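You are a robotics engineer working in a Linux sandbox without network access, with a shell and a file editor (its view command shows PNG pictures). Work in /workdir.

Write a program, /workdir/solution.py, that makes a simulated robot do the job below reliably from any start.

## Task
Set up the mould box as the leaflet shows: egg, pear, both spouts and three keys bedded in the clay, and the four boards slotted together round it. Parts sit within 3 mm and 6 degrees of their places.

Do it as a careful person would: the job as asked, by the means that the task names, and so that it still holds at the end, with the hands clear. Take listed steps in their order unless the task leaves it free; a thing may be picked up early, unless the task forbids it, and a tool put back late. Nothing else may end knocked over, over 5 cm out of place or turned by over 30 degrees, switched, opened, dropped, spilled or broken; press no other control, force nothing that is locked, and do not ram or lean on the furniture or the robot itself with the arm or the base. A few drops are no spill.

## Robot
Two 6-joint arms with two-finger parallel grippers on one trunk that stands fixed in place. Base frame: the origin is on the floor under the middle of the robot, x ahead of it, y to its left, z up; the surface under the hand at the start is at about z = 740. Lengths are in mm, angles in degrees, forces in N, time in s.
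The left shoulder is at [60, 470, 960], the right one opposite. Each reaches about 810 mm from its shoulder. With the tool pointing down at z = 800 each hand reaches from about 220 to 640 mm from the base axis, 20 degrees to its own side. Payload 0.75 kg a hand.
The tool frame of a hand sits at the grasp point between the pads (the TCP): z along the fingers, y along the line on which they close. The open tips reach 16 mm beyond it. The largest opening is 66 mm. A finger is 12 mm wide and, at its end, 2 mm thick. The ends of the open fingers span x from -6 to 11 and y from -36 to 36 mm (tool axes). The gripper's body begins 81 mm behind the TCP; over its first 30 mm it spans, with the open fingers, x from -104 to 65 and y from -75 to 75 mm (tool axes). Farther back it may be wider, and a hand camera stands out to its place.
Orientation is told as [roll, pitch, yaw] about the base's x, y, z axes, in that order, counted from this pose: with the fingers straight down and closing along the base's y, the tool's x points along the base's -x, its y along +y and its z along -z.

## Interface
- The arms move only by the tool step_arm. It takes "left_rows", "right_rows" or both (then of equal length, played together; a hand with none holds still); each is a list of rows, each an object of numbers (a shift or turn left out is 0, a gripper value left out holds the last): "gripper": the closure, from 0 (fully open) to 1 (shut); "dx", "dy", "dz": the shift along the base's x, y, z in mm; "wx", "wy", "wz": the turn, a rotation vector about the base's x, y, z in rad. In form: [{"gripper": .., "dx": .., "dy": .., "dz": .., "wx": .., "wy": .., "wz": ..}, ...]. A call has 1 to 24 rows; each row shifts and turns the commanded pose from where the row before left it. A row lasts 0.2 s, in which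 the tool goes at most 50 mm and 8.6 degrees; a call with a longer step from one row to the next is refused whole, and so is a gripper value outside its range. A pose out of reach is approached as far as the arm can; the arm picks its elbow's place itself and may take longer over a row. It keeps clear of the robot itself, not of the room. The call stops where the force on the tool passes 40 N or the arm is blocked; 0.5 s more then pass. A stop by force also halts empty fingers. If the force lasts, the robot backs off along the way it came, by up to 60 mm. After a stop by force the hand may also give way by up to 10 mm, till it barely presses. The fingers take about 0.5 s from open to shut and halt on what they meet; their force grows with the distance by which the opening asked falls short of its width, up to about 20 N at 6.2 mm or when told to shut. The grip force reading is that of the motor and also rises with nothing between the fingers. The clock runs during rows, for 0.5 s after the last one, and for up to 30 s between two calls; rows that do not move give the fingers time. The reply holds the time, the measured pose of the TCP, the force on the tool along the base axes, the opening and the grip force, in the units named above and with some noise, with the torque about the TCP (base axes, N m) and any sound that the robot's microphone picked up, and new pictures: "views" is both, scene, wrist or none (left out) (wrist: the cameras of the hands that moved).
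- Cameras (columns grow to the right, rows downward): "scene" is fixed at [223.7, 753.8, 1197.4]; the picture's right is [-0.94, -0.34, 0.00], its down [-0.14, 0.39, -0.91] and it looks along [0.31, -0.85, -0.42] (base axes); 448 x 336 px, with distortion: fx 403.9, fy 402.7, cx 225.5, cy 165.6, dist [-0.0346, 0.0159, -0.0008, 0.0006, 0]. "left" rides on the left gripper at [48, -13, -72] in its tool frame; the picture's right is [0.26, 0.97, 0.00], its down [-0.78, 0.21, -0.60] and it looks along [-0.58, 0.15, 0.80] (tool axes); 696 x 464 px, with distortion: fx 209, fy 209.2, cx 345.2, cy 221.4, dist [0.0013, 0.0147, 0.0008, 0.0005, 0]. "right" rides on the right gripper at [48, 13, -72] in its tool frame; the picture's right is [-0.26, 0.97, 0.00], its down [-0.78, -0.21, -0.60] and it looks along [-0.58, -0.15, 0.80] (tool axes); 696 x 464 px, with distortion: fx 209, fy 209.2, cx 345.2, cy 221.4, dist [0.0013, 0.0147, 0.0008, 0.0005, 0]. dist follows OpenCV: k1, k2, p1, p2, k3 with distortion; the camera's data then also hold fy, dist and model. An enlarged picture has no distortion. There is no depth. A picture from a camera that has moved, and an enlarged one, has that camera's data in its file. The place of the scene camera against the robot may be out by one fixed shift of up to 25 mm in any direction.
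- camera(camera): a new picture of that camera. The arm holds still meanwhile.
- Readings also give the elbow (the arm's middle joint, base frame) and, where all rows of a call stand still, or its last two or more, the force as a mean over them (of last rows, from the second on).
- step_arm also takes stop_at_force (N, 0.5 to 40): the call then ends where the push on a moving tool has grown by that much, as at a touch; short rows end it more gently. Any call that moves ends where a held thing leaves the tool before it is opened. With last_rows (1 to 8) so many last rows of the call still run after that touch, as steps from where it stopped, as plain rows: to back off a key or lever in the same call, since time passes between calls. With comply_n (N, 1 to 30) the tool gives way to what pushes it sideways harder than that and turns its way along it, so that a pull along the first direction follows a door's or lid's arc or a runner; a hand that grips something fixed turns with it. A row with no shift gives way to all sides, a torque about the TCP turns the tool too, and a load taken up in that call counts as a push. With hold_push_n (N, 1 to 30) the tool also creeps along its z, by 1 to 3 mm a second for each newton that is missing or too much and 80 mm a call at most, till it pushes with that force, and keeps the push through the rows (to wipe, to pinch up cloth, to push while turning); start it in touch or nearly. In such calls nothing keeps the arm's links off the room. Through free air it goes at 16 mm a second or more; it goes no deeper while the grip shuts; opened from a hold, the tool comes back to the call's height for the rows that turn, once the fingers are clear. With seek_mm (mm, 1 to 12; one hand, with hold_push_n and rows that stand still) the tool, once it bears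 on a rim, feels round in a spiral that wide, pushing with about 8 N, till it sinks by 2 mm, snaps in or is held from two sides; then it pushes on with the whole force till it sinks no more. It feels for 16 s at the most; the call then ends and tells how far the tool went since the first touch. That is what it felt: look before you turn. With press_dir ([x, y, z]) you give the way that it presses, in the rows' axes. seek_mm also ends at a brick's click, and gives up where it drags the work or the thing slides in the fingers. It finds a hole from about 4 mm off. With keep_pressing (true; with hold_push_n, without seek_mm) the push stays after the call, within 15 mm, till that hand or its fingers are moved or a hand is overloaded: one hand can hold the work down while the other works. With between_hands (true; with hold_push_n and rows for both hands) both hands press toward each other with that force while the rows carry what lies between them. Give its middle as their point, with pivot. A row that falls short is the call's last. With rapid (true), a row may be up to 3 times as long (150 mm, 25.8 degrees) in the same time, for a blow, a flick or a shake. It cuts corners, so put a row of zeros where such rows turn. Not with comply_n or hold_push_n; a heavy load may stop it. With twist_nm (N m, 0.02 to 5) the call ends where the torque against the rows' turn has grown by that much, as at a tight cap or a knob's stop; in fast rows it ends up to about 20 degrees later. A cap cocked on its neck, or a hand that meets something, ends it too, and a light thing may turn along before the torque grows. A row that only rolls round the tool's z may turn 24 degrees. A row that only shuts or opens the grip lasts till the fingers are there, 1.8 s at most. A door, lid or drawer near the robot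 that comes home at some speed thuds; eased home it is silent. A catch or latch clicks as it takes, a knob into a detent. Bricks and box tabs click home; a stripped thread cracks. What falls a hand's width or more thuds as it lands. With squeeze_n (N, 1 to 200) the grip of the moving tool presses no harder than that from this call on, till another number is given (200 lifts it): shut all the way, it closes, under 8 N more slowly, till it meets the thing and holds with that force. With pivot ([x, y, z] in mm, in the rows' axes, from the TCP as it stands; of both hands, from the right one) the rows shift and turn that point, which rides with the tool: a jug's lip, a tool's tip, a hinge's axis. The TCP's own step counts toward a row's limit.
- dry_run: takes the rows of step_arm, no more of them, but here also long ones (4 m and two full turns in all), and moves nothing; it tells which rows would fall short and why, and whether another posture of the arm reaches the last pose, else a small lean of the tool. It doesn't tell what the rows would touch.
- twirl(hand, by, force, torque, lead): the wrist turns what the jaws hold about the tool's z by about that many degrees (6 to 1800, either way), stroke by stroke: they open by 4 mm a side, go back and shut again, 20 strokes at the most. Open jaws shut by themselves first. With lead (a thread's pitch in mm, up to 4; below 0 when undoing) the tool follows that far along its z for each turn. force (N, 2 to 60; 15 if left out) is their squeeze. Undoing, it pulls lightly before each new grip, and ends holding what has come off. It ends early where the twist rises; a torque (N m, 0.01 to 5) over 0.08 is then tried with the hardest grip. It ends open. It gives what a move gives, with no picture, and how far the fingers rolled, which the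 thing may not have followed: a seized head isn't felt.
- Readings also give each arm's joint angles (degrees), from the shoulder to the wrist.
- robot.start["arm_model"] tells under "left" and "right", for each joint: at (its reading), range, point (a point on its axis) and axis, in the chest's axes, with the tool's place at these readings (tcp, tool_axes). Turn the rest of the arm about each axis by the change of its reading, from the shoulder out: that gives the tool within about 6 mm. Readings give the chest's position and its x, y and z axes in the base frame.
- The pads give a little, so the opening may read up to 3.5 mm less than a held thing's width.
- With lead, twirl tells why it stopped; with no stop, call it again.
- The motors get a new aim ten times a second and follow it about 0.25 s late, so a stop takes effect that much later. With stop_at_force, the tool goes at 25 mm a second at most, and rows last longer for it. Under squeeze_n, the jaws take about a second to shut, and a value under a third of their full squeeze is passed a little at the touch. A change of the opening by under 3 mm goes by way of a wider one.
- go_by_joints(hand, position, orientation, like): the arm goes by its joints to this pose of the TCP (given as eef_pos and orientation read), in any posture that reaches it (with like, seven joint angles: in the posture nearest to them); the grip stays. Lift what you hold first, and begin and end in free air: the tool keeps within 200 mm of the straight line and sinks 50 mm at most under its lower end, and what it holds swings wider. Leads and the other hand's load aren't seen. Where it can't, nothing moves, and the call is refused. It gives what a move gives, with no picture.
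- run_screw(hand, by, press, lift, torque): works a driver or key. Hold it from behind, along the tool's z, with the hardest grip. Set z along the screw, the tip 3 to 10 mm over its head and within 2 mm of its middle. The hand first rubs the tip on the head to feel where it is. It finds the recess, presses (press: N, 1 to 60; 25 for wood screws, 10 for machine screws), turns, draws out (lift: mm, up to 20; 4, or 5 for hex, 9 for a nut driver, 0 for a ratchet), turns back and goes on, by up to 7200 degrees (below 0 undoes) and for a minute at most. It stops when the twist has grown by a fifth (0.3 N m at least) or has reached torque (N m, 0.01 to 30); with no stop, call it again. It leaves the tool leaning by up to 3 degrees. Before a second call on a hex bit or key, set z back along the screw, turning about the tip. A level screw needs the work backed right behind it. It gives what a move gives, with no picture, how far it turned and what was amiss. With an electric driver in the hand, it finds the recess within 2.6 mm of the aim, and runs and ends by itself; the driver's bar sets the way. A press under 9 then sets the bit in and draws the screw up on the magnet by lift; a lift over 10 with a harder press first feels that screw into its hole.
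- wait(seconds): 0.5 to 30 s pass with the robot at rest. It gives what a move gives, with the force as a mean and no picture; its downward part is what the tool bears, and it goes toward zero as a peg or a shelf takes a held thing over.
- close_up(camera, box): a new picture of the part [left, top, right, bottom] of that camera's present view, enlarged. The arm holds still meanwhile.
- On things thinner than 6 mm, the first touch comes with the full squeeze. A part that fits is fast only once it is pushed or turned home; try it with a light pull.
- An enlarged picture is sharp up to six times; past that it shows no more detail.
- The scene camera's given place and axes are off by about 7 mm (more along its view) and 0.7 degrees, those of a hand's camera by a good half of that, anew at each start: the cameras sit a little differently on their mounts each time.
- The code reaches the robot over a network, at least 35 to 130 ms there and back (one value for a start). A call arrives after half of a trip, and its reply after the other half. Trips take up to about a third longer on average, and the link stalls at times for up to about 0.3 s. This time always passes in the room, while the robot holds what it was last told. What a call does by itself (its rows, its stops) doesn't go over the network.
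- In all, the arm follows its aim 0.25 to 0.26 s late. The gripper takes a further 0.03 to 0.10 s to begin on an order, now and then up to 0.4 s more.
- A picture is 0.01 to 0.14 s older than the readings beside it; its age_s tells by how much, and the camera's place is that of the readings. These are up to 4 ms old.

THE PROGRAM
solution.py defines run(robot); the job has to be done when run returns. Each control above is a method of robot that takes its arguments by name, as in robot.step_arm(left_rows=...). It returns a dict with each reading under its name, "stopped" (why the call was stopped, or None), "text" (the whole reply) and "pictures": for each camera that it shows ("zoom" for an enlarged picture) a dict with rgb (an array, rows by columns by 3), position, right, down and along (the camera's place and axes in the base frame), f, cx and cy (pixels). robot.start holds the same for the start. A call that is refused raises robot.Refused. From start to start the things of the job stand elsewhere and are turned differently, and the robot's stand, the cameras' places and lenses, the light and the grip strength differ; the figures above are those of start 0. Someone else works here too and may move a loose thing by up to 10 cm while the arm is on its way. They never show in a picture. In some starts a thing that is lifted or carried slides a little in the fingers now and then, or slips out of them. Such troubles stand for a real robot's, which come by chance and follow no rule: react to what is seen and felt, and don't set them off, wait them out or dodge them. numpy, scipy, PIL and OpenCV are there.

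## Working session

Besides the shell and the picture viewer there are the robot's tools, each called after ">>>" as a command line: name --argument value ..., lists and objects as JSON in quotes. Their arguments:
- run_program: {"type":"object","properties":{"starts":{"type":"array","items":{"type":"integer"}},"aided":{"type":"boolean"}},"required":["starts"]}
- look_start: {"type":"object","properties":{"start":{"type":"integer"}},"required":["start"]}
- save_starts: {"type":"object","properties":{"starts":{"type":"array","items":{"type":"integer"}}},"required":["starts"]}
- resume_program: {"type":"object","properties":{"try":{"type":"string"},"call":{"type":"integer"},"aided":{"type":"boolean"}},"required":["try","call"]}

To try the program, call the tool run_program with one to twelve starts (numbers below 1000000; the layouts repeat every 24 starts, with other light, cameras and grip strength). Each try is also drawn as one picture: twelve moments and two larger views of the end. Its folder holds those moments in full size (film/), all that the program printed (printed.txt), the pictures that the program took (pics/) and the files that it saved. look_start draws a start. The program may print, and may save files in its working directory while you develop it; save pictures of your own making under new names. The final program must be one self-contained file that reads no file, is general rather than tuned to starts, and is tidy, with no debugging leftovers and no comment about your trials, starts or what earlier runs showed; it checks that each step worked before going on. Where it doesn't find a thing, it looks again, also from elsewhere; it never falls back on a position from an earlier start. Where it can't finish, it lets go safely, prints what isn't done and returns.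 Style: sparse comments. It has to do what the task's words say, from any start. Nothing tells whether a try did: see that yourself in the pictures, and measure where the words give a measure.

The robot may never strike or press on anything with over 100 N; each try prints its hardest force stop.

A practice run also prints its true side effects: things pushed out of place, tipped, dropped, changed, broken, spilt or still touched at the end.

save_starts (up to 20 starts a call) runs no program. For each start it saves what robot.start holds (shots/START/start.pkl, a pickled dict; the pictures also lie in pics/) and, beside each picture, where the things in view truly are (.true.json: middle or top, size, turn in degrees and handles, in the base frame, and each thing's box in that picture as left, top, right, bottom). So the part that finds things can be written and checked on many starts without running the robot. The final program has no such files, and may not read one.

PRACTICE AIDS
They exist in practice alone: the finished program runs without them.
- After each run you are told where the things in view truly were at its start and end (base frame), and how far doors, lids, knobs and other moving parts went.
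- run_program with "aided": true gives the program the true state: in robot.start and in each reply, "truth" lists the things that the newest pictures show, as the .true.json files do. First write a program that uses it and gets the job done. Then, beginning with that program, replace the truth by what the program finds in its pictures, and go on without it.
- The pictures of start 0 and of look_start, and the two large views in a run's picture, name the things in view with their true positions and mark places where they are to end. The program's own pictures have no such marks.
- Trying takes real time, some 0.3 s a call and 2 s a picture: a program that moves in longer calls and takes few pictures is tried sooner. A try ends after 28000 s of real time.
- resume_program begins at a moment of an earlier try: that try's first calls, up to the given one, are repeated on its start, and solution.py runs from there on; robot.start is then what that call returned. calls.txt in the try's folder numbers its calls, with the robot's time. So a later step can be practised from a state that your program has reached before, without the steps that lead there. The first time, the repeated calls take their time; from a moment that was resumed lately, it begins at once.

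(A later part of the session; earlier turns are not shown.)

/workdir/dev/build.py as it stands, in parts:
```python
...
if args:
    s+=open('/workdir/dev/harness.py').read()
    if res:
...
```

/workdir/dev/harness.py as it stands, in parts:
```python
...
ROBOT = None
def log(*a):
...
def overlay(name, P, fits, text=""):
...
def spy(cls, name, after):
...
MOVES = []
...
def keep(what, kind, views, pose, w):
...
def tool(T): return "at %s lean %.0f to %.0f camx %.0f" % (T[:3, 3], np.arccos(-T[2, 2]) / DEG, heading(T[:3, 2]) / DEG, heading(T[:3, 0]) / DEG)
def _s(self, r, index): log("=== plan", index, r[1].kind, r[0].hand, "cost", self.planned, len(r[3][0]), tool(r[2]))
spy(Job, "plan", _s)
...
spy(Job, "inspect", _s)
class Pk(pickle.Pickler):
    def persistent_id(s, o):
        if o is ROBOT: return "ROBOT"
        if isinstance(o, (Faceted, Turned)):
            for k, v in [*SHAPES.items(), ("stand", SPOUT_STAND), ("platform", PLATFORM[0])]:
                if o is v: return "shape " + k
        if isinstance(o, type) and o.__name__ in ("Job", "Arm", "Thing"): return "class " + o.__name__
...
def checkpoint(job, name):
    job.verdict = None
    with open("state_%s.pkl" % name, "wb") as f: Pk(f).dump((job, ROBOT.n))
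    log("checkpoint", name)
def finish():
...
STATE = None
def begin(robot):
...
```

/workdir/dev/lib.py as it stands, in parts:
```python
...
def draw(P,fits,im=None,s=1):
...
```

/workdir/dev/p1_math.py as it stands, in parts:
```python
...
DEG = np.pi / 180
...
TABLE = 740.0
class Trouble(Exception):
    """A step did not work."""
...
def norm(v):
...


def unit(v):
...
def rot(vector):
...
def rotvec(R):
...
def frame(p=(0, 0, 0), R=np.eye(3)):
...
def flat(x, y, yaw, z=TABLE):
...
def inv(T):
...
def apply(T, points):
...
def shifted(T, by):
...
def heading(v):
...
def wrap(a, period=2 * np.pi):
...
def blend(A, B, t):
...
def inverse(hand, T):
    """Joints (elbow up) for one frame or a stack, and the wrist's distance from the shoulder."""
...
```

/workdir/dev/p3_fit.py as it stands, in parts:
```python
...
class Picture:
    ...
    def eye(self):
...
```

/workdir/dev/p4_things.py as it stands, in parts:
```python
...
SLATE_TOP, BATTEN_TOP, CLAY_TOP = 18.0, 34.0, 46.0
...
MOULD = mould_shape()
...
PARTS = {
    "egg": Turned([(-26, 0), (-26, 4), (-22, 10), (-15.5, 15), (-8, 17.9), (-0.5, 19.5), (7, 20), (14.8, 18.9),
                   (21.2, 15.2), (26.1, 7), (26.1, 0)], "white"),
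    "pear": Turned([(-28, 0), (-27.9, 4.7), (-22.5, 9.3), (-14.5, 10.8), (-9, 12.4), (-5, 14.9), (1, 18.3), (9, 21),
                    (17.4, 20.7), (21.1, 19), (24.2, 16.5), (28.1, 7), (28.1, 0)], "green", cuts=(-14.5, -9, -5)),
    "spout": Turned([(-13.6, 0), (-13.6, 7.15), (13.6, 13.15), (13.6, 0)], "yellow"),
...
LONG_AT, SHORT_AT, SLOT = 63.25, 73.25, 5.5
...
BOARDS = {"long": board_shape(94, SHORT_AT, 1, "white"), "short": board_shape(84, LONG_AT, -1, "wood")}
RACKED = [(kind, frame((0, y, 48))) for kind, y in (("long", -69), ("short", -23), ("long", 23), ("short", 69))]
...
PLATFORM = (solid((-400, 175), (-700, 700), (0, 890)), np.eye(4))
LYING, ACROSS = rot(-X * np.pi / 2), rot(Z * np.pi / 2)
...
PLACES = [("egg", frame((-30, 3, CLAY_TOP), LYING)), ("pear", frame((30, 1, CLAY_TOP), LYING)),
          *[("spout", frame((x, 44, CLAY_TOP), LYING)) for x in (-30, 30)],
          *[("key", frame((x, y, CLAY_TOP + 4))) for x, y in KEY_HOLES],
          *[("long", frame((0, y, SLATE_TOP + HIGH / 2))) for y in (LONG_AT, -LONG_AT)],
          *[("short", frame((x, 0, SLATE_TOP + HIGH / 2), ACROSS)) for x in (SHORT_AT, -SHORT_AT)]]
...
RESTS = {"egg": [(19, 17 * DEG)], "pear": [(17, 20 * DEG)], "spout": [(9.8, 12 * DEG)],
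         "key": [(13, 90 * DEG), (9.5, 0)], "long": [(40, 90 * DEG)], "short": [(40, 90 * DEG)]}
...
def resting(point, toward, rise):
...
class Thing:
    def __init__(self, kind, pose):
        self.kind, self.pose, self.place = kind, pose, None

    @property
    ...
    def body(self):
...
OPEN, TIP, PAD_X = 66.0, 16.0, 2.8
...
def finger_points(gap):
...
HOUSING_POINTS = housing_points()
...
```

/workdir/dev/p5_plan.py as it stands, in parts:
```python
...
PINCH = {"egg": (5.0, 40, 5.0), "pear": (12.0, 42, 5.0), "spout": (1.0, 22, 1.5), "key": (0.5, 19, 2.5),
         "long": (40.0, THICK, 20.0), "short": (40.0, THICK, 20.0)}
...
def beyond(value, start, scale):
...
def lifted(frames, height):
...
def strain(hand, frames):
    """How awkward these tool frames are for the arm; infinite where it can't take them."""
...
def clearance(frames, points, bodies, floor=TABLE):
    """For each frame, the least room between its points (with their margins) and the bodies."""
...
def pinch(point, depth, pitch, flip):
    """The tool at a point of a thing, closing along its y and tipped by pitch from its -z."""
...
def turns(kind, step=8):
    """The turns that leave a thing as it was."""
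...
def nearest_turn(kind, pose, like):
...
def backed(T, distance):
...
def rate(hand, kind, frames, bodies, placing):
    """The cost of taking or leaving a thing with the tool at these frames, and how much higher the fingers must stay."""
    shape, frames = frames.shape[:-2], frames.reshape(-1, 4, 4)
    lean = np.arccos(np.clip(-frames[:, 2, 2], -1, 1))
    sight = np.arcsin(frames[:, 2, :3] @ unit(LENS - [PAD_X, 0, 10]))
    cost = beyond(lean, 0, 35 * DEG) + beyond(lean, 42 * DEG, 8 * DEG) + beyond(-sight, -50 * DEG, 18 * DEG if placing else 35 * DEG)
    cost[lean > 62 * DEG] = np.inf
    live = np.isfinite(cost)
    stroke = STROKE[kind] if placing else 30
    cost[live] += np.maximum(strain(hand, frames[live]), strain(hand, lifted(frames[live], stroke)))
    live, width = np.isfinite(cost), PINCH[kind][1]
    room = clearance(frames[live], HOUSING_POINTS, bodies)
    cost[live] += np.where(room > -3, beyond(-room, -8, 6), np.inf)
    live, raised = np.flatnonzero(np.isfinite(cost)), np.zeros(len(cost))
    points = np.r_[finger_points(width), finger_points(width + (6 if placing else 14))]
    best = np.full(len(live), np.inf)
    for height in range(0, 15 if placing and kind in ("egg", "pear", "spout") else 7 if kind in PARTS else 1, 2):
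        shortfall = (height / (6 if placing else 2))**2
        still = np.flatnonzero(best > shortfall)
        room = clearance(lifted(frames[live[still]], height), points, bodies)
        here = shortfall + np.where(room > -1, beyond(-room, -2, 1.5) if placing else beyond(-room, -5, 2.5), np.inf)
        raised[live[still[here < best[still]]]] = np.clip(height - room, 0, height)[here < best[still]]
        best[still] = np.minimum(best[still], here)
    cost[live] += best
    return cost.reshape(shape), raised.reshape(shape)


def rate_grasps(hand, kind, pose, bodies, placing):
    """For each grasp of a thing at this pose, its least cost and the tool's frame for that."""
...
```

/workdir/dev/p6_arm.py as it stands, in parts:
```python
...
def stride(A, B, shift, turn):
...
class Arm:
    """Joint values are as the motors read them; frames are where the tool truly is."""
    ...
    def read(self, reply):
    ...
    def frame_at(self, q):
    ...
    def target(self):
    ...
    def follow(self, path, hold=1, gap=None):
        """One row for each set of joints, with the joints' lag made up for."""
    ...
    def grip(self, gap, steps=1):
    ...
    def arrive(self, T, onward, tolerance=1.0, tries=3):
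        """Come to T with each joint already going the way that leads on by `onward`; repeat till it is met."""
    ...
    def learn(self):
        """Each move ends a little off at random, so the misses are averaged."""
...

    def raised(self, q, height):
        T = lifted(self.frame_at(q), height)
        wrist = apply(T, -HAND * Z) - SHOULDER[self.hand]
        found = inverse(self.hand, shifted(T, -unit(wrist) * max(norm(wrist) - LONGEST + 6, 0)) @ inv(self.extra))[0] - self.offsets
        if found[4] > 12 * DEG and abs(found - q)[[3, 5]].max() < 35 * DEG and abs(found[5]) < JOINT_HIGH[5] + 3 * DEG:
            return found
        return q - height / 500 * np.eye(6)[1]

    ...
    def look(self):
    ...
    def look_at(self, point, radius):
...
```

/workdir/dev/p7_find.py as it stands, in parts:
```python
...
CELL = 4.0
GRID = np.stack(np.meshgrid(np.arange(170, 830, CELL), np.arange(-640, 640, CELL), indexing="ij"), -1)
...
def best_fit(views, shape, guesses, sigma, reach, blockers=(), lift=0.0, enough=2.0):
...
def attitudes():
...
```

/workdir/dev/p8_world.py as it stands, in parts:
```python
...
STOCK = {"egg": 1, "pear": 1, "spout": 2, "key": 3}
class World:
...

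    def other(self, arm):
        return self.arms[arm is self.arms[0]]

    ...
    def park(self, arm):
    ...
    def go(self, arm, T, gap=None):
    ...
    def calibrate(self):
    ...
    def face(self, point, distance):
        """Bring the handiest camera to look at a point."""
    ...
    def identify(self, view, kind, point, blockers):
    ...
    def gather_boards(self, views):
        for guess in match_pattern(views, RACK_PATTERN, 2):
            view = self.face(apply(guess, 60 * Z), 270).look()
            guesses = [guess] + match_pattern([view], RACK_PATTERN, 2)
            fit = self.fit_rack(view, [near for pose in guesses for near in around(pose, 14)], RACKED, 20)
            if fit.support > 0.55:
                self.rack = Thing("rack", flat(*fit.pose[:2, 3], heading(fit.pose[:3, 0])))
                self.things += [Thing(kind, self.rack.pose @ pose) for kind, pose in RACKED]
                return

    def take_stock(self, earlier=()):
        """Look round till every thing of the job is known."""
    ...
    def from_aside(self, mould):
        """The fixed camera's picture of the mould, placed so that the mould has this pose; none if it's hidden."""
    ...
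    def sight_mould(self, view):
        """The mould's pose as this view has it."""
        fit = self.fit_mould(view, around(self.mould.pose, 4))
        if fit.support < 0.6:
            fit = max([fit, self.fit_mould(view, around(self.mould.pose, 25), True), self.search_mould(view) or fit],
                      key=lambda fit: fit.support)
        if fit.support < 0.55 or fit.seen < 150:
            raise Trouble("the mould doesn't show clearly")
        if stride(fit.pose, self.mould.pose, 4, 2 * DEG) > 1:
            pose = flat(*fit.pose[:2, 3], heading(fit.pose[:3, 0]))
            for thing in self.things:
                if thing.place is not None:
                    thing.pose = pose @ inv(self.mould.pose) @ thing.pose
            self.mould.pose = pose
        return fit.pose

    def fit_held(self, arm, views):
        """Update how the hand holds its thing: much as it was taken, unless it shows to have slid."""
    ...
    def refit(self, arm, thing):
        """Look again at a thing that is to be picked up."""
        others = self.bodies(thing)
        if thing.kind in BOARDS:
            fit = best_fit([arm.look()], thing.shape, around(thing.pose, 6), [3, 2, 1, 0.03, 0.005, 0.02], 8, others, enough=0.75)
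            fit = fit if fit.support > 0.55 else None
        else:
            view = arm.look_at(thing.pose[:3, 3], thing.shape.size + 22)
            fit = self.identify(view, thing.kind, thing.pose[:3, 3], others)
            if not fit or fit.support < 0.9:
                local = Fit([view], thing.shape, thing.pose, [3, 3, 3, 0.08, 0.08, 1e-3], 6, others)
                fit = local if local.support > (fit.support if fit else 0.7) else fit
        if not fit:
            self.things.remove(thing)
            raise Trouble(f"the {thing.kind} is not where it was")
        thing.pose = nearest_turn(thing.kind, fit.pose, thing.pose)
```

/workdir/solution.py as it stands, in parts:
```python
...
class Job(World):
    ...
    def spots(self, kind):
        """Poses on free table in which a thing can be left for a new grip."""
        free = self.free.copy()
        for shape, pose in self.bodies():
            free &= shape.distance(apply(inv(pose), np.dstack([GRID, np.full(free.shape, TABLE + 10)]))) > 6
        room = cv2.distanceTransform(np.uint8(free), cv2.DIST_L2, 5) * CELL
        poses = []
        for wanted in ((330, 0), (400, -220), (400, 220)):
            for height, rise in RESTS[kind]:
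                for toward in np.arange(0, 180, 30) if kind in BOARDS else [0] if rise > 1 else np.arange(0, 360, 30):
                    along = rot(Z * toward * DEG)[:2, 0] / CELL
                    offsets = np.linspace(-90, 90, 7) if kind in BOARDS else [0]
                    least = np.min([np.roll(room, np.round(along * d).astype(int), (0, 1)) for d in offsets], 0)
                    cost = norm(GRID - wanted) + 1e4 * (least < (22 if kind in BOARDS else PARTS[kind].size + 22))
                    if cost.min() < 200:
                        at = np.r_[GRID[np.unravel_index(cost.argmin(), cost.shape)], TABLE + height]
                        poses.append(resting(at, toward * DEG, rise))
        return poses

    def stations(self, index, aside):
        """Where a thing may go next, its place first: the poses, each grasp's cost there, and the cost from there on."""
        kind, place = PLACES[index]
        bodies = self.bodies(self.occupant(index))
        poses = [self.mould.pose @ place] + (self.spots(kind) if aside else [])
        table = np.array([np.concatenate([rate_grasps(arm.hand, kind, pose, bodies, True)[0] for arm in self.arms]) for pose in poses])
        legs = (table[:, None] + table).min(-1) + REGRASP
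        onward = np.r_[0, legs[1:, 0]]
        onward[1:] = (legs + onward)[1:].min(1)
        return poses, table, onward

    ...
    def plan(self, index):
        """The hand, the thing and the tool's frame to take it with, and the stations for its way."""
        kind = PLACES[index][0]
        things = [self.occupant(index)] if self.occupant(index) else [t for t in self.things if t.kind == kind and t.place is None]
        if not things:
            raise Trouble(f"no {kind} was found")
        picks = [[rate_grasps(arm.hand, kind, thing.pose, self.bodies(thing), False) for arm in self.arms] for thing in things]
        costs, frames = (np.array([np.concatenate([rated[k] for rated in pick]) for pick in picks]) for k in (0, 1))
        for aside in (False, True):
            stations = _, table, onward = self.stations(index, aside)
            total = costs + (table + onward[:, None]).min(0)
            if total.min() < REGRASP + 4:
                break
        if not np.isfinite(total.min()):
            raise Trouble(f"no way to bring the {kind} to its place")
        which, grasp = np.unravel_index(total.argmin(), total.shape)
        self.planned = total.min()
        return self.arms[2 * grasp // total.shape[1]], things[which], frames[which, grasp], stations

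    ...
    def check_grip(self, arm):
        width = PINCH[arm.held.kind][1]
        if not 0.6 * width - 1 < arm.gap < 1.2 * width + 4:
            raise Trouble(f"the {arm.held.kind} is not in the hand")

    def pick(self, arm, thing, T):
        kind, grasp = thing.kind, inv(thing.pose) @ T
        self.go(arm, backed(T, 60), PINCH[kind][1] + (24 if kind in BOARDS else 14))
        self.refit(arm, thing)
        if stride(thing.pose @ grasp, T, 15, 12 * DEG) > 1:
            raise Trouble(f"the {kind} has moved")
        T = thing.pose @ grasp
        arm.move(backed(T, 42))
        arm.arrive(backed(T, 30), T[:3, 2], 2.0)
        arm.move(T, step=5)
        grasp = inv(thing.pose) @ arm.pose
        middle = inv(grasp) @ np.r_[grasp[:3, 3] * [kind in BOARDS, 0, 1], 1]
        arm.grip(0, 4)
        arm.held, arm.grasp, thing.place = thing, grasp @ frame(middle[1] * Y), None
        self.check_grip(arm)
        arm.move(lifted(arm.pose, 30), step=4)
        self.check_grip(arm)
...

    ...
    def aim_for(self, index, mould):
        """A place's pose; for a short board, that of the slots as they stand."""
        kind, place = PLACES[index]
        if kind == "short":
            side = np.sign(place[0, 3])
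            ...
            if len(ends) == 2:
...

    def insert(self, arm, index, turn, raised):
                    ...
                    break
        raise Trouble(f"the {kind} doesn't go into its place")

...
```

View /workdir/v/a.png

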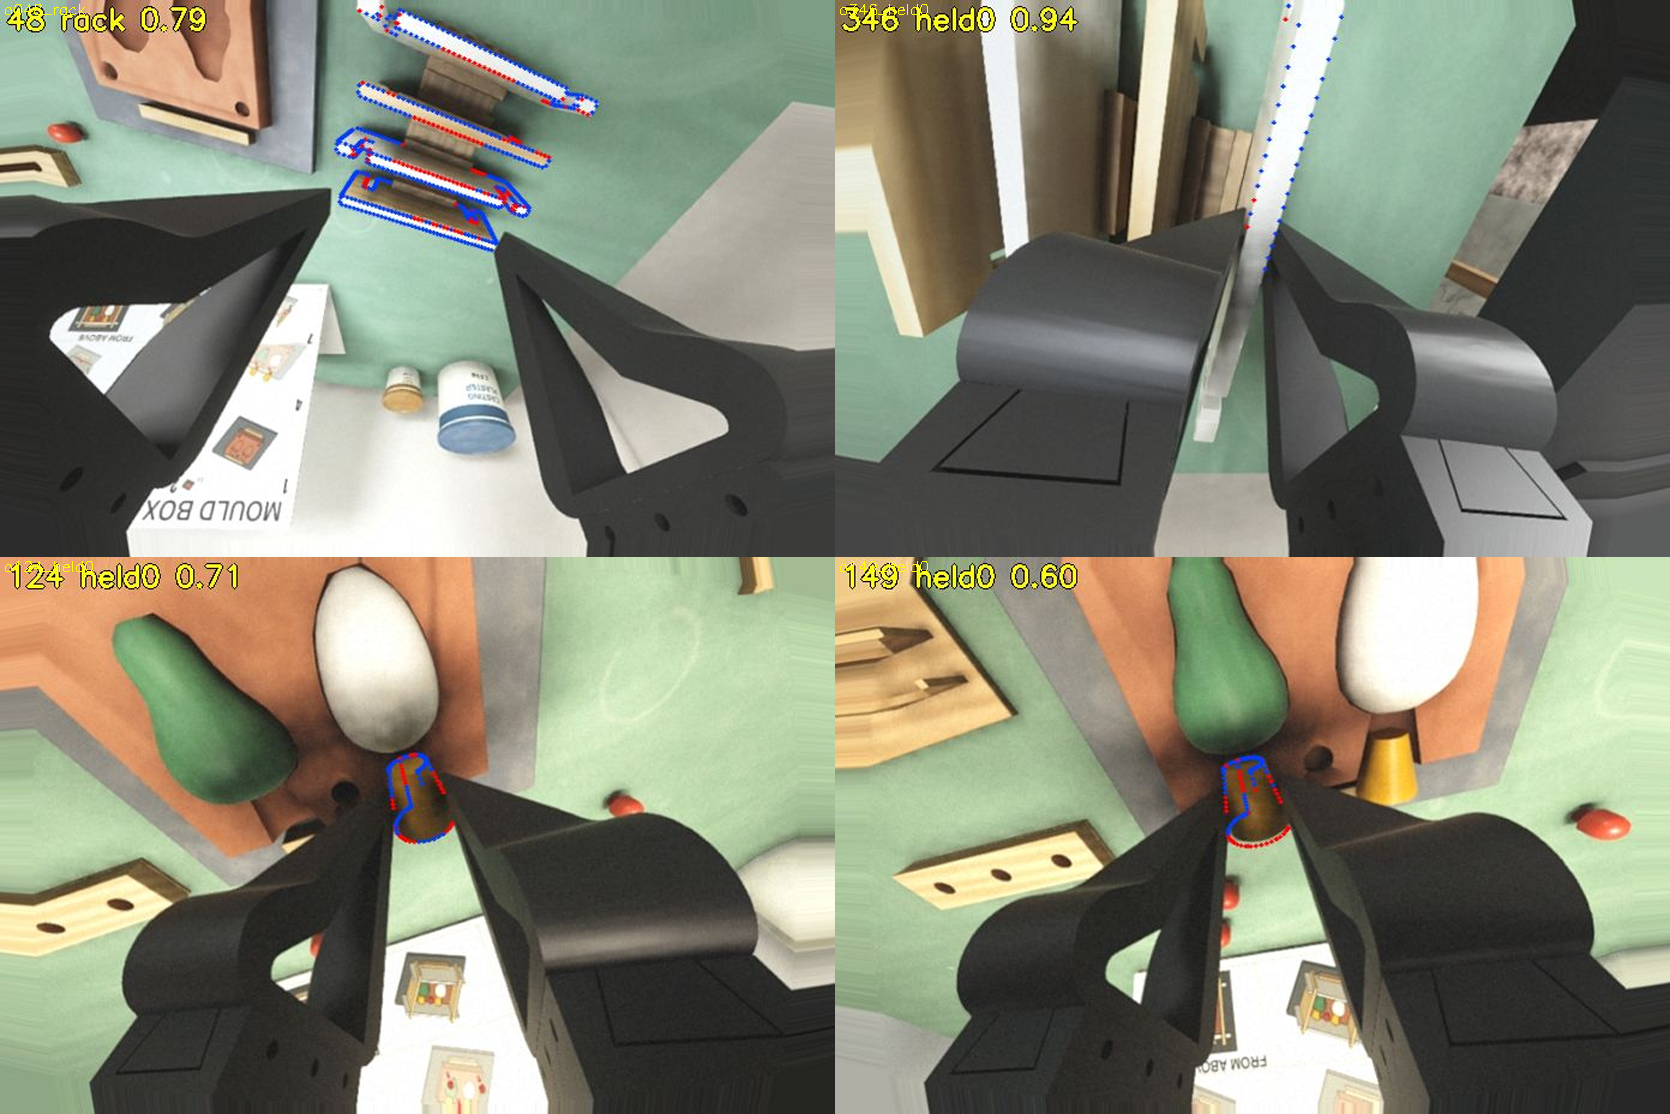

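```bash
cd /workdir/dev; python3 - <<'E'
def sub(f,a,b,n=1):
    s=open(f).read(); assert s.count(a)>=1,(f,a); open(f,'w').write(s.replace(a,b) if n==0 else s.replace(a,b,n))
sub('p5_plan.py','for height in range(0, 15 if placing and kind in ("egg", "pear", "spout") else 7 if kind in PARTS else 1, 2):','for height in range(0, 1 if kind in BOARDS else 5 if kind == "key" else 15 if placing else 7, 2):')
sub('p4_things.py','''        self.kind, self.pose, self.place = kind, pose, None
''','''        self.kind, self.pose, self.home, self.slot = kind, pose, pose, slot
        self.place = self.seated = None
''')
sub('p4_things.py','def __init__(self, kind, pose):','def __init__(self, kind, pose, slot=None):')
sub('p8_world.py','self.things += [Thing(kind, self.rack.pose @ pose) for kind, pose in RACKED]','self.things += [Thing(kind, self.rack.pose @ pose, slot) for slot, (kind, pose) in enumerate(RACKED)]')
sub('p8_world.py','''        if stride(fit.pose, self.mould.pose, 4, 2 * DEG) > 1:
            pose = flat(*fit.pose[:2, 3], heading(fit.pose[:3, 0]))
            for thing in self.things:
                if thing.place is not None:
                    thing.pose = pose @ inv(self.mould.pose) @ thing.pose
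            self.mould.pose = pose
        return fit.pose
''','''        self.relocate(self.mould, flat(*apply(fit.pose, 40 * Z)[:2], heading(fit.pose[:3, 0])))
        return fit.pose
''')
sub('p8_world.py','''    def other(self, arm):''','''    def riders(self, base):
        return [t for t in self.things if (t.place if base is self.mould else t.slot) is not None]

    def relocate(self, base, pose):
        for thing in self.riders(base):
            thing.pose = pose @ inv(base.pose) @ thing.pose
        base.pose = pose

    def other(self, arm):''')
sub('p8_world.py','''        thing.pose = nearest_turn(thing.kind, fit.pose, thing.pose)
''','''        pose = nearest_turn(thing.kind, fit.pose, thing.pose)
        if thing.slot is not None:
            rack = pose @ inv(RACKED[thing.slot][1])
            self.relocate(self.rack, flat(*rack[:2, 3], heading(rack[:3, 0])))
        thing.pose = pose
''')
E
cat > p9_job.py <<'E'


# --------------------------------------------------------------------- the job

REGRASP = 5.0
# The way down into a place, as (outward, up) from it. A long board feels its way along the clay.
DESCENT = {"key": [(0, 14), (0, -1)],
           "long": [(3.5, 50), (3.5, 22), (-2.8, 20.5), (-2.2, 10), (-0.3, -2)],
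           "short": [(0.5, 88), (0.5, 44), (0.8, 34), (1.8, 31), (1.5, 22), (0.3, -2)]}
# How far the mould or the rack may be drawn nearer, and what speaks against it.
DRAWS = ((0, 0), (38, 2), (80, 5), (120, 6))


def offset(thing, place):
    """A thing's shift from its place, and its turn."""
    pose = nearest_turn(thing.kind, thing.pose, place)
    return pose[:3, 3] - place[:3, 3], norm(rotvec(pose[:3, :3] @ place[:3, :3].T))


class Job(World):

    # Planning

    def spots(self, kind):
        """Poses on free table in which a thing can be left for a new grip."""
        free = self.free.copy()
        for shape, pose in self.bodies():
            free &= shape.distance(apply(inv(pose), np.dstack([GRID, np.full(free.shape, TABLE + 10)]))) > 6
        room = cv2.distanceTransform(np.uint8(free), cv2.DIST_L2, 5) * CELL
        poses = []
        for wanted in ((330, 0), (400, -220), (400, 220)):
            for height, rise in RESTS[kind]:
                for toward in np.arange(0, 180, 30) if kind in BOARDS else [0] if rise > 1 else np.arange(0, 360, 30):
                    along = rot(Z * toward * DEG)[:2, 0] / CELL
                    offsets = np.linspace(-90, 90, 7) if kind in BOARDS else [0]
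                    least = np.min([np.roll(room, np.round(along * d).astype(int), (0, 1)) for d in offsets], 0)
                    cost = norm(GRID - wanted) + 1e4 * (least < (22 if kind in BOARDS else PARTS[kind].size + 22))
                    if cost.min() < 200:
                        at = np.r_[GRID[np.unravel_index(cost.argmin(), cost.shape)], TABLE + height]
                        poses.append(resting(at, toward * DEG, rise))
        return poses

    def stations(self, index, aside):
        """Where a thing may go next, its place first: the poses, each grasp's cost there, and the cost from there on."""
        kind, place = PLACES[index]
        bodies = self.bodies(self.occupant(index))
        poses = [self.mould.pose @ place] + (self.spots(kind) if aside else [])
        table = np.array([np.concatenate([rate_grasps(arm.hand, kind, pose, bodies, True)[0] for arm in self.arms]) for pose in poses])
        legs = (table[:, None] + table).min(-1) + REGRASP
        onward = np.r_[0, legs[1:, 0]]
        onward[1:] = (legs + onward)[1:].min(1)
        return poses, table, onward

    def occupant(self, index):
        return next((thing for thing in self.things if thing.place == index), None)

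    def plan(self, index):
        """The hand, the thing and the tool's frame to take it with, and the stations for its way."""
        kind = PLACES[index][0]
        things = [self.occupant(index)] if self.occupant(index) else [t for t in self.things if t.kind == kind and t.place is None]
        if not things:
            raise Trouble(f"no {kind} was found")
        picks = [[rate_grasps(arm.hand, kind, thing.pose, self.bodies(thing), False) for arm in self.arms] for thing in things]
        costs, frames = (np.array([np.concatenate([rated[k] for rated in pick]) for pick in picks]) for k in (0, 1))
        for aside in (False, True):
            stations = _, table, onward = self.stations(index, aside)
            total = costs + (table + onward[:, None]).min(0)
            if total.min() < REGRASP + 4:
                break
        if not np.isfinite(total.min()):
            raise Trouble(f"no way to bring the {kind} to its place")
        which, grasp = np.unravel_index(total.argmin(), total.shape)
        self.detail = total.min()
        return self.arms[2 * grasp // total.shape[1]], things[which], frames[which, grasp], stations

    def delivery(self, arm, poses, onward):
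        """For the grip as it is: the best station's cost and number, the thing's turn there and how much higher to let go."""
        kind = arm.held.kind
        frames = np.reshape(poses, (-1, 1, 4, 4)) @ turns(kind, 4) @ arm.grasp
        cost, raised = rate(arm.hand, kind, frames, self.bodies(), True)
        cost = cost + onward[:, None] + 0.15 * abs(inverse(arm.hand, frames)[0] - arm.goal).max(-1)
        if not np.isfinite(cost).any():
            raise Trouble(f"the {kind} can't be put down as it is held")
        station, turn = np.unravel_index(cost.argmin(), cost.shape)
        return station, turns(kind, 4)[turn], raised[station, turn]

    # Handling

    def holds(self, arm):
        width = PINCH[arm.held.kind][1]
        return 0.55 * width - 1 < arm.gap < 1.3 * width + 6

    def check_grip(self, arm):
        if not self.holds(arm):
            raise Trouble(f"the {arm.held.kind} is not in the hand")

    def reach(self, arm, T):
        arm.move(backed(T, 42))
        arm.arrive(backed(T, 30), T[:3, 2], 1.6)
        arm.move(T, step=5)

    def close_in(self, arm, thing, T):
        """Bring the open fingers round a thing, after a new look at it."""
        kind, grasp = thing.kind, inv(thing.pose) @ T
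        self.go(arm, backed(T, 60), PINCH[kind][1] + (24 if kind in BOARDS else 14))
        self.refit(arm, thing)
        if stride(thing.pose @ grasp, T, 15, 12 * DEG) > 1:
            raise Trouble(f"the {kind} has moved")
        self.reach(arm, thing.pose @ grasp)

    def look_at_held(self, arm):
        return arm.look() if arm.held.kind in BOARDS else arm.look_at(apply(arm.pose, 10 * Z), arm.held.shape.size + 10)

    def pick(self, arm, thing, T):
        self.close_in(arm, thing, T)
        grasp = inv(thing.pose) @ arm.pose
        middle = inv(grasp) @ np.r_[grasp[:3, 3] * [thing.kind in BOARDS, 0, 1], 1]
        arm.grip(0, 4)
        arm.held, arm.grasp = thing, grasp @ frame(middle[1] * Y)
        arm.taken, thing.place, thing.seated = arm.grasp, None, None
        self.check_grip(arm)
        arm.move(lifted(arm.pose, 30 if thing.kind in PARTS or thing.slot is not None else 45), step=4)
        self.check_grip(arm)
        thing.slot = None
        self.fit_held(arm, [self.look_at_held(arm)])
        arm.taken = arm.grasp

    def withdraw(self, arm, wider):
        if wider:
            arm.grip(arm.gap + wider, 2)
        arm.move(backed(arm.pose, 12), step=3, hold=0)
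        arm.move(backed(arm.target, 45), step=12, gap=OPEN)

    def release(self, arm, place=None):
        thing = arm.held
        thing.pose, thing.place, arm.held = arm.pose @ inv(arm.grasp), place, None
        self.withdraw(arm, 16 if thing.kind in BOARDS else 8)

    def lower(self, arm, stages):
        """Go down in short steps; false if the thing meets something on the way."""
        for stage in stages:
            start = arm.target
            count = int(stride(start, stage, 10, 1)) + 1
            for T in (blend(start, stage, (i + 1) / count) for i in range(count)):
                arm.move(T, step=2.5)
                lag = arm.pose[2, 3] - T[2, 3]
                if lag > 6.5:
                    return False
                if T[2, 3] - stages[-1][2, 3] > 44 and lag < 2.5:
                    arm.learn()
        return lag < 4.8

    def set_aside(self, arm, pose, raised):
        standing = abs(pose[2, 2]) > 0.9
        self.go(arm, lifted(pose @ arm.grasp, 25))
        self.check_grip(arm)
        self.fit_held(arm, [self.look_at_held(arm)])
        T = lifted(pose @ arm.grasp, -2 if standing else raised)
        arm.arrive(lifted(T, 14), -Z, 1.6)
        self.lower(arm, [T])
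        self.release(arm)

    def aim_for(self, index, mould):
        """A place's pose; for a short board, that of the slots as they stand."""
        kind, place = PLACES[index]
        poses = [inv(self.mould.pose) @ t.pose for t in self.riders(self.mould) if t.kind == "long"]
        if kind == "short" and len(poses) == 2:
            side = np.sign(place[0, 3])
            ends = [apply(pose, (side * np.sign(pose[0, 0]) * SHORT_AT, 0, 20)) for pose in poses]
            ends = [np.r_[side * max(side * x, SHORT_AT - 0.8), y, place[2, 3]] for x, y, _ in ends]
            place = frame(np.mean(ends, 0), rot(Z * wrap(heading(ends[1] - ends[0]) - np.pi / 2, np.pi)) @ ACROSS)
        return mould @ place

    def insert(self, arm, index, turn, raised):
        kind, place = PLACES[index]
        way = [(out, max(up, raised - 1) if raised else up) for out, up in DESCENT.get(kind, [(0, raised + 10), (0, -1)])]

        def tools(mould):
            T, outward = self.aim_for(index, mould) @ turn @ arm.grasp, mould[:3, :3] @ unit(place[:3, 3] * [1, 1, 0])
            return [shifted(T, out * outward + up * Z) for out, up in way]

        self.go(arm, lifted(tools(self.mould.pose)[0], 0 if kind == "short" else 8))
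        failures, settled = 0, False
        for _ in range(14):
            self.check_grip(arm)
            view = arm.look()
            mould = self.sight_mould(view)
            self.fit_held(arm, [view if kind in BOARDS else self.look_at_held(arm)] + self.from_aside(mould))
            hover, *stages = tools(mould)
            miss = (arm.pose @ inv(arm.grasp))[:3, 3] - (hover @ inv(arm.grasp))[:3, 3]
            self.detail = miss, stride(arm.pose, hover, np.inf, DEG)
            if norm(miss[:2]) > 15:
                self.go(arm, lifted(hover, 8))
                continue
            if not settled or norm(miss[:2]) > 1.4 or stride(arm.pose, hover, np.inf, (2 if kind in BOARDS else 3) * DEG) > 1:
                settled = True
                arm.arrive(hover, -Z, 0.8, 6)
                if kind not in ("egg", "pear"):
                    continue
            if self.lower(arm, stages):
                return self.release(arm, index)
            arm.move(hover, step=4)
            failures, settled = failures + 1, False
            if failures == 5:
                break
        raise Trouble(f"the {kind} doesn't go into its place")

    # Sliding things

    def shove(self, point, way, distance, top, moving):
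        """Push with the shut fingertips on an upright face, which they meet at the point and no more than `top` above it."""
        frames = np.tile(np.eye(4), (len(attitudes()), 1, 1))
        tips = (finger_points(0)[:, :3] - [PAD_X, 0, TIP]) @ attitudes().transpose(0, 2, 1)
        rise = -tips[..., 2].min(1)
        lead = np.where(tips[..., 2] + rise[:, None] < top, tips @ way, -np.inf).max(1)
        frames[:, :3, :3] = attitudes()
        frames[:, :3, 3] = point - attitudes() @ [PAD_X, 0, TIP] + np.outer(rise, Z) - np.outer(lead, way)
        starts, ends = frame(-10 * way) @ frames, frame(distance * way) @ frames
        points = np.r_[HOUSING_POINTS, finger_points(0)]
        staying = [body for body in self.bodies() if not any(body[1] is thing.pose for thing in moving)]
        room = np.minimum(clearance(starts, points, self.bodies()), clearance(ends, points, staying))
        cost = beyond(lead, 0, 6) + beyond(np.arccos(-attitudes()[:, 2, 2]), 0, 35 * DEG) + np.where(room > -0.5, beyond(-room, -1, 1), np.inf)
        costs = np.array([cost + np.max([strain(arm.hand, T) for T in (lifted(starts, 50), starts, ends)], 0)
                          + 0.4 * abs(inverse(arm.hand, starts)[0] - arm.goal).max(1) for arm in self.arms])
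        if not np.isfinite(costs.min()):
            raise Trouble("no hand can push there")
        which, best = np.unravel_index(costs.argmin(), costs.shape)
        arm = self.arms[which]
        self.go(arm, lifted(starts[best], 50), 0)
        arm.move(lifted(starts[best], 30))
        arm.arrive(lifted(starts[best], 20), -Z, 1.6)
        if not self.lower(arm, [starts[best]]):
            raise Trouble("the fingers met something on their way down")
        arm.slide(ends[best])
        arm.move(shifted(arm.pose, 3 * Z - 8 * way), step=3, hold=0)
        arm.move(lifted(arm.target, 55), step=12)
        arm.grip(OPEN)
        return arm

    def drag(self, arm, base, shift, gap):
        """Pinch what is between the fingers and draw the base along by it."""
        arm.grip(gap, 4)
        start = arm.pose
        arm.slide(shifted(start, shift))
        moved = (arm.pose - start)[:3, 3] * [1, 1, 0]
        arm.move(arm.pose)
        self.withdraw(arm, 7)
        self.relocate(base, shifted(base.pose, moved))

    def draw_mould(self):
        """Draw the mould nearer if its far side is hard to reach."""
        def burden(pose):
            taker = self.arms[int(self.rack.pose[1, 3] < 0)]
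            return sum(min(rate_grasps(arm.hand, kind, pose @ place, [(MOULD, pose), PLATFORM], True)[0].min() + REGRASP * (arm is not taker)
                           for arm in self.arms) for kind, place in PLACES if kind in BOARDS)

        side = min((X, -X, Y, -Y), key=lambda side: self.mould.pose[0, :3] @ side)
        way = self.mould.pose[:3, :3] @ side
        distance = min(DRAWS, key=lambda draw: draw[1] + burden(shifted(self.mould.pose, draw[0] * way)))[0]
        if distance:
            point, width = (74.5 * side + BATTEN_TOP * Z, 12) if side[1] else (59.5 * side + 10 * Y + CLAY_TOP * Z, 18)
            handle = frame(point, rot(Z * (heading(side) - np.pi / 2)))
            holds = np.array([handle @ pinch(0 * Z, 8, pitch * DEG, flip) for pitch in range(-30, 31, 10) for flip in (0, np.pi)])
            frames = self.mould.pose @ holds
            cost = beyond(np.arccos(-frames[:, 2, 2]), 0, 25 * DEG) + 99 * (clearance(frames, HOUSING_POINTS, self.bodies()) < 0)
            costs = np.array([cost + np.max([strain(arm.hand, frame(step) @ frames) for step in (0 * Z, 60 * Z, distance * way)], 0)
                              for arm in self.arms])
            which, best = np.unravel_index(costs.argmin(), costs.shape)
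            arm = self.arms[which]
            self.go(arm, backed(frames[best], 60), width + 7)
            self.reach(arm, self.sight_mould(arm.look()) @ holds[best])
            self.drag(arm, self.mould, distance * way, width - 4)
            self.sight_mould(arm.look())
        return not distance or norm(self.mould.pose[:2, 3] - self.mould.home[:2, 3]) > distance - 20

    def draw_rack(self):
        """Draw the rack nearer if a board in it is hard to reach; true if none is."""
        boards = self.riders(self.rack)
        way = self.rack.pose[:3, 1] * -np.sign(self.rack.pose[0, 1])

        def costs(board, distance):
            move = frame(distance * way)
            others = [(t.shape, move @ t.pose) for t in boards if t is not board] + [PLATFORM]
            rated = [rate_grasps(arm.hand, board.kind, move @ board.pose, others, False) for arm in self.arms]
            return [np.concatenate([part[k] for part in rated]) for k in (0, 1)]

        distance = min(DRAWS, key=lambda draw: draw[1] + sum(costs(board, draw[0])[0].min() for board in boards))[0]
        if distance:
            board = max(boards, key=lambda board: board.pose[:3, 3] @ way)
            cost, frames = costs(board, 0)
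            best = (cost + costs(board, distance)[0] + (apply(inv(board.pose), frames[:, :3, 3])[:, 0] / 12)**2).argmin()
            arm = self.arms[2 * best // len(cost)]
            self.close_in(arm, board, frames[best])
            self.drag(arm, self.rack, distance * way, 0)
            self.refit(arm, board)
        return not distance

    def restore(self, base):
        """Push the mould or the rack back if it was drawn far; true once it is near where it stood."""
        back = (base.home - base.pose)[:3, 3]
        if norm(back) < 42:
            return True
        side = min((X, -X, Y, -Y), key=lambda side: base.pose[:3, :3] @ side @ back)
        way = -base.pose[:3, :3] @ side
        point = side * [110, 100, 0] + 8 * Z if base is self.mould else side * [40, 90, 0] + 14 * Z
        self.shove(apply(base.pose, point), way, back @ way - 10, 12, [base, *self.riders(base)])
        self.relocate(base, shifted(base.pose, (back @ way - 10) * way))
        if base is self.mould:
            self.sight_mould(self.face(apply(base.pose, 40 * Z), 260).look())

    # Checking

    def inspect(self, arm, things):
        """Measure things that have been put in their places."""
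        wide = arm.look()
        mould = self.sight_mould(wide)
        aside, move = self.from_aside(mould), mould @ inv(self.mould.pose)
        for thing in things:
            kind, place = PLACES[thing.place]
            guess = nearest_turn(kind, mould @ place, thing.pose)
            others = [(shape, lifted(move @ pose, -(shape is MOULD and kind in PARTS))) for shape, pose in self.bodies(thing)]
            if kind in BOARDS:
                views, sigma, guesses = [wide] + aside, [2, 1, 1.5, 0.02, 0.012, 0.01], [guess, lifted(guess, 6), thing.pose]
            else:
                views, sigma = [arm.look_at(guess[:3, 3], thing.shape.size + 18)] + aside, [2, 2, 1.5, 0.03, 0.03, 1e-3]
                guesses = [guess, *[guess @ frame(out * Z) for out in ((5, 10) if kind == "spout" else (5,))], thing.pose]
            fit = best_fit(views, thing.shape, guesses, sigma, 6, others, enough=0.88)
            if fit.support < 0.6 and kind in PARTS:
                fit = self.identify(views[0], kind, guess[:3, 3], others) or fit
            if fit.support < 0.5:
                self.things.remove(thing)
                raise Trouble(f"the {kind} is not in its place")
            thing.pose = inv(move) @ fit.pose
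            shift, turn = offset(thing, self.mould.pose @ place)
            shift = shift @ self.mould.pose[:3, :3]
            thing.seated = bool(norm(shift[:2]) < 2.6 and abs(shift[2] - 0.7) < 2.8 and turn < 6 * DEG and (kind != "spout" or shift[1] < 1.6))
            self.detail = self.detail_hook(thing, fit, views, shift, turn)

    def survey(self, things):
        self.inspect(self.face(apply(self.mould.pose, 40 * Z), 230), things)

    # The whole

    def advance(self, index):
        """One step toward filling a place; true once it is filled."""
        thing, (kind, place) = self.occupant(index), PLACES[index]
        if thing and thing.seated is None:
            self.survey([thing])
        if thing and thing.seated:
            return True
        if thing and kind == "spout":
            shift, turn = offset(thing, self.mould.pose @ place)
            x, y, z = shift @ self.mould.pose[:3, :3]
            if abs(x) < 4 and y > 1 and z < 3 and turn < 15 * DEG:
                thing.seated = None
                point = apply(self.mould.pose, place[:3, 3] + [0, y + 13.6, 1.5])
                return self.inspect(self.shove(point, -self.mould.pose[:3, 1], y + 1, 11, [thing]), [thing])
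        arm, thing, T, (poses, _, onward) = self.plan(index)
        self.pick(arm, thing, T)
        station, turn, raised = self.delivery(arm, poses, onward)
        if station:
            self.set_aside(arm, poses[station] @ turn, raised)
        else:
            self.insert(arm, index, turn, raised)
            self.inspect(arm, [thing])

    def put_away(self, arm):
        """Free a hand that still has a thing."""
        thing = arm.held
        if not self.holds(arm):
            self.things.remove(thing)
            arm.held = None
            return
        if arm.pose[2, 3] < TABLE + (170 if thing.kind in BOARDS else 80):
            arm.follow(np.linspace(arm.goal, arm.raised(arm.goal, 50), 9)[1:])
        poses = self.spots(thing.kind)
        station, turn, raised = self.delivery(arm, poses, np.zeros(len(poses)))
        self.set_aside(arm, poses[station] @ turn, raised)

    def recover(self):
        for arm in self.arms:
            if arm.held:
                self.put_away(arm)
            if arm.pose[2, 3] < TABLE + 95:
                arm.grip(arm.gap + 6)
                arm.follow(np.linspace(arm.goal, arm.raised(arm.goal, 50), 9)[1:])
        if any(map(self.lacking, STOCK)):
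            self.take_stock()

    def persist(self, step, *arguments, tries=10):
        """Repeat a step till it tells that it is done, clearing up after each mishap."""
        trouble = None
        for _ in range(tries):
            try:
                if trouble:
                    self.recover()
                    trouble = None
                if step(*arguments):
                    return
            except (Trouble, self.robot.Refused) as error:
                trouble = error
                print(f"Trying again: {error}")
                self.detail = log("TROUBLE", error)
        raise Trouble(trouble or "it would not come right")

    def complete(self, count):
        """Fill the first so many places, and see that all of them hold."""
        for index in range(count):
            self.persist(self.advance, index)
        self.survey(self.riders(self.mould))
        return all(thing.seated for thing in self.riders(self.mould))
E
python3 - <<'E'
def sub(f,a,b,n=1):
    s=open(f).read(); assert s.count(a)>=1,(f,a); open(f,'w').write(s.replace(a,b) if n==0 else s.replace(a,b,n))
sub('p6_arm.py','''    def raised(self, q, height):''','''    def slide(self, T):
        """Go to T against a load, making up for what the arm gives."""
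        start = self.target
        count = int(stride(start, T, 18, 1)) + 1
        for i in [*range(1, count + 1), count]:
            self.move(blend(start, T, i / count), step=3)
            if norm(self.pose[:3, 3] - self.target[:3, 3]) > 25:
                raise Trouble("something is in the way")
            self.learn()

    def raised(self, q, height):''')
s=open('harness.py').read()
a=s.index('def _s(self, r, index): log("=== plan"'); b=s.index('class Pk')
s=s[:a]+'''def _s(self, r, index): log("=== plan", index, r[1].kind, r[0].hand, "cost", self.detail, len(r[3][0]), tool(r[2]))
spy(Job, "plan", _s)
def _s(self, r, arm, poses, onward): log("delivery station", r[0], "of", len(poses), "raised", r[2], tool(poses[r[0]] @ r[1] @ arm.grasp))
spy(Job, "delivery", _s)
_lower = Job.lower
def lower(self, arm, stages):
    k = len(MOVES); miss = getattr(self, "detail", None); r = _lower(self, arm, stages); M = self.mould.pose[:3, :3]
    log("lower", r, "miss", miss, *[(arm.frame_at(m[3])[:3, 3] - arm.frame_at(m[4])[:3, 3]) @ M for m in MOVES[k:]], "F", arm.force); self.detail = None
    return r
Job.lower = lower
_slide = Arm.slide
def slide(self, T):
    k = len(MOVES); log("slide", self.hand, tool(self.pose), "to", T[:3, 3], "gap", self.gap)
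    try: _slide(self, T)
    finally: log("slid", *[(self.frame_at(m[3])[:3, 3] - self.frame_at(m[4])[:3, 3], m[7]) for m in MOVES[k:]], "gap", self.gap)
Arm.slide = slide
def hook(self, thing, fit, views, shift, turn):
    for i, v in enumerate(views): overlay("set%d_%d" % (i, thing.place), v, [fit])
    log("set", thing.place, thing.kind, thing.seated, fit.support, "off", shift, "turn", turn / DEG, len(views)); keep("set", thing.kind, views, fit.pose, self)
Job.detail_hook = hook
_advance = Job.advance
def advance(self, index):
    if not self.occupant(index) and not os.path.exists("state_%d.pkl" % index): checkpoint(self, index)
    return _advance(self, index)
Job.advance = advance
'''+s[b:]
s=s.replace('    job.verdict = None\n','    job.detail = None\n')
open('harness.py','w').write(s)
E
cat > x_all.py <<'E'


def run(robot):
    job = begin(robot); t0 = _time.process_time()
    try:
        if not STATE:
            job.take_stock(job.calibrate())
            checkpoint(job, "a")
        if not job.riders(job.mould):
            job.persist(job.draw_mould, tries=3)
            job.persist(job.draw_rack, tries=3)
        if not job.occupant(7):
            job.persist(job.complete, 7, tries=3)
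        job.persist(job.complete, 11, tries=3)
        checkpoint(job, "z")
        for base in (job.mould, job.rack):
            job.persist(job.restore, base, tries=3)
        for arm in job.arms: job.park(arm)
    finally:
        print(ROBOT.n, ROBOT.t, ROBOT.pics, "cpu", round(_time.process_time() - t0)); finish()
E
python3 build.py x_all
```

```text
1929 lines
```

>>> run_program --starts '[15,7]'

```text
start 15: the program crashed; ended at 2501 s after 1528 calls; force stops 0; side effects: mld short is still touched; picture: runs/022_start15/film.png
truly, at the start (base frame, mm): mould board middle [432.0, -28.0, 763.0], turned 89.0 degrees; clay egg middle [404.0, -392.0, 759.0], turned -27.0 degrees; pouring spout middle [465.0, -297.0, 774.0], turned -79.0 degrees; clay pear middle [677.0, -341.0, 757.0], turned -175.0 degrees; pouring spout middle [485.0, -405.0, 774.0], turned -79.0 degrees; mould key middle [653.0, -155.0, 753.0], turned -47.0 degrees; mould key middle [556.0, -183.0, 753.0], turned -166.0 degrees; mould key middle [641.0, -443.0, 753.0], turned -102.0 degrees; long board middle [390.0, 223.0, 788.0], turned -94.0 degrees; short board middle [436.0, 220.0, 788.0], turned -94.0 degrees; long board middle [482.0, 217.0, 788.0], turned -94.0 degrees; short board middle [528.0, 214.0, 788.0], turned -94.0 degrees; model rest middle [456.0, -324.0, 755.0], turned -79.0 degrees; key block middle [605.0, -285.0, 748.0], turned -90.0 degrees; board rack middle [459.0, 219.0, 754.0], turned -94.0 degrees
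truly, at the end (base frame, mm): mould board middle [430.0, -26.0, 763.0], turned 91.0 degrees; clay egg middle [427.0, -56.0, 786.0], turned 91.0 degrees; pouring spout middle [385.0, -56.0, 785.0], turned 91.0 degrees; clay pear middle [429.0, 4.0, 786.0], turned 91.0 degrees; pouring spout middle [384.0, 3.0, 785.0], turned 91.0 degrees; mould key middle [386.0, -27.0, 790.0], turned 11.0 degrees; mould key middle [473.0, 28.0, 790.0], turned -159.0 degrees; mould key middle [474.0, -80.0, 790.0], turned -47.0 degrees; long board middle [367.0, -29.0, 798.0], turned -89.0 degrees; short board middle [372.0, 124.0, 744.0], turned 1.0 degrees; long board middle [492.0, 8.0, 798.0], turned -89.0 degrees; short board middle [367.0, 132.0, 796.0], turned -180.0 degrees; board rack middle [449.0, 219.0, 754.0], turned -94.0 degrees; model rest middle [455.0, -326.0, 755.0], turned -80.0 degrees
Trying again: the long doesn't go into its place
Trying again: the short doesn't go into its place
Trying again: the short doesn't go into its place
Trying again: the short doesn't go into its place
Trying again: the short doesn't go into its place
Trying again: the short doesn't go into its place
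Trying again: a pose is out of the left arm's reach
Trying again: the short is not where it was
Trying again: the short doesn't go into its place
Trying again: the short doesn't go into its place
Trying again: the mould doesn't show clearly
Trying again: the mould doesn't show clearly
Trying again: the mould doesn't show clearly
Trying again: the mould doesn't show clearly
Trying again: the mould doesn't show clearly
Trying again: the short doesn't show in the hand
Trying again: the short doesn't show in the hand
Trying again: the short doesn't show in the hand
Trying again: the short doesn't show in the hand
Trying again: the short doesn't show in the hand
Trying again: the short doesn't show in the hand
Trying again: the short doesn't show in the hand
Trying again: the short doesn't show in the hand
Trying again: the short doesn't show in the hand
1528 2500.6 414 cpu 158
Traceback (most recent call last):
  File "solution.py", line 1923, in run
    job.persist(job.complete, 11, tries=3)
    ~~~~~~~~~~~^^^^^^^^^^^^^^^^^^^^^^^^^^^
  File "solution.py", line 1785, in persist
    raise Trouble(trouble or "it would not come right")
<run_path>.Trouble: the short doesn't show in the hand

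start 7: the program crashed; ended at 986 s after 635 calls; force stops 1, the hardest at 40 N; side effects: none; picture: runs/022_start7/film.png
truly, at the start (base frame, mm): mould board middle [471.0, -107.0, 763.0], turned -90.0 degrees; clay egg middle [645.0, -321.0, 759.0], turned -40.0 degrees; pouring spout middle [444.0, -342.0, 774.0], turned -89.0 degrees; clay pear middle [375.0, -241.0, 757.0], turned 171.0 degrees; pouring spout middle [446.0, -452.0, 774.0], turned -89.0 degrees; mould key middle [627.0, 85.0, 753.0], turned -116.0 degrees; mould key middle [676.0, -207.0, 753.0], turned -95.0 degrees; mould key middle [625.0, -184.0, 753.0], turned -124.0 degrees; long board middle [345.0, 173.0, 788.0], turned -93.0 degrees; short board middle [391.0, 171.0, 788.0], turned -93.0 degrees; long board middle [437.0, 168.0, 788.0], turned -93.0 degrees; short board middle [483.0, 166.0, 788.0], turned -93.0 degrees; board rack middle [414.0, 170.0, 754.0], turned -93.0 degrees; model rest middle [431.0, -367.0, 755.0], turned -89.0 degrees; key block middle [555.0, -335.0, 748.0], turned -90.0 degrees
truly, at the end (base frame, mm): mould board middle [355.0, -112.0, 763.0], turned -91.0 degrees; clay egg middle [358.0, -82.0, 786.0], turned -91.0 degrees; pouring spout middle [400.0, -143.0, 785.0], turned -91.0 degrees; clay pear middle [355.0, -142.0, 786.0], turned 92.0 degrees; pouring spout middle [399.0, -83.0, 785.0], turned -91.0 degrees; mould key middle [399.0, -113.0, 790.0], turned 157.0 degrees; mould key middle [312.0, -58.0, 790.0], turned -170.0 degrees; mould key middle [310.0, -165.0, 790.0], turned 167.0 degrees; long board middle [292.0, -110.0, 798.0], turned 89.0 degrees; short board middle [354.0, -185.0, 798.0], turned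 -1.0 degrees; long board middle [418.0, -113.0, 798.0], turned -91.0 degrees; short board middle [486.0, 163.0, 788.0], turned -94.0 degrees; model rest middle [434.0, -367.0, 755.0], turned -90.0 degrees; key block middle [555.0, -335.0, 748.0], turned -90.0 degrees; board rack middle [417.0, 168.0, 754.0], turned -94.0 degrees; leaflet middle [834.0, -123.0, 873.0], turned -91.0 degrees
Trying again: the left arm stopped: stopped in row 4 (left hand): the force on the tool passed its limit at 40 N (the readings are from after the stop); the commanded pose is now the measured one
Trying again: the key is not in the hand
Trying again: the key doesn't go into its place
Trying again: the key can't be put down as it is held
Trying again: the key is not where it was
Trying again: the short is not where it was
Trying again: no short was found
Trying again: no short was found
Trying again: no short was found
Trying again: no short was found
Trying again: no short was found
Trying again: no short was found
Trying again: no short was found
Trying again: no short was found
Trying again: no short was found
Trying again: no short was found
Trying again: no short was found
Trying again: no short was found
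Trying again: no short was found
Trying again: no short was found
Trying again: no short was found
Trying again: no short was found
Trying again: no short was found
Trying again: no short was found
Trying again: no short was found
Trying again: no short was found
Trying again: no short was found
Trying again: no short was found
Trying again: no short was found
Trying again: no short was found
Trying again: no short was found
Trying again: no short was found
Trying again: no short was found
Trying again: no short was found
Trying again: no short was found
Trying again: no short was found
Trying again: no short was found
Trying again: no short was found
Trying again: no short was found
635 985.3 218 cpu 72
Traceback (most recent call last):
  File "solution.py", line 1923, in run
    job.persist(job.complete, 11, tries=3)
    ~~~~~~~~~~~^^^^^^^^^^^^^^^^^^^^^^^^^^^
  File "solution.py", line 1785, in persist
    raise Trouble(trouble or "it would not come right")
<run_path>.Trouble: no short was found
```

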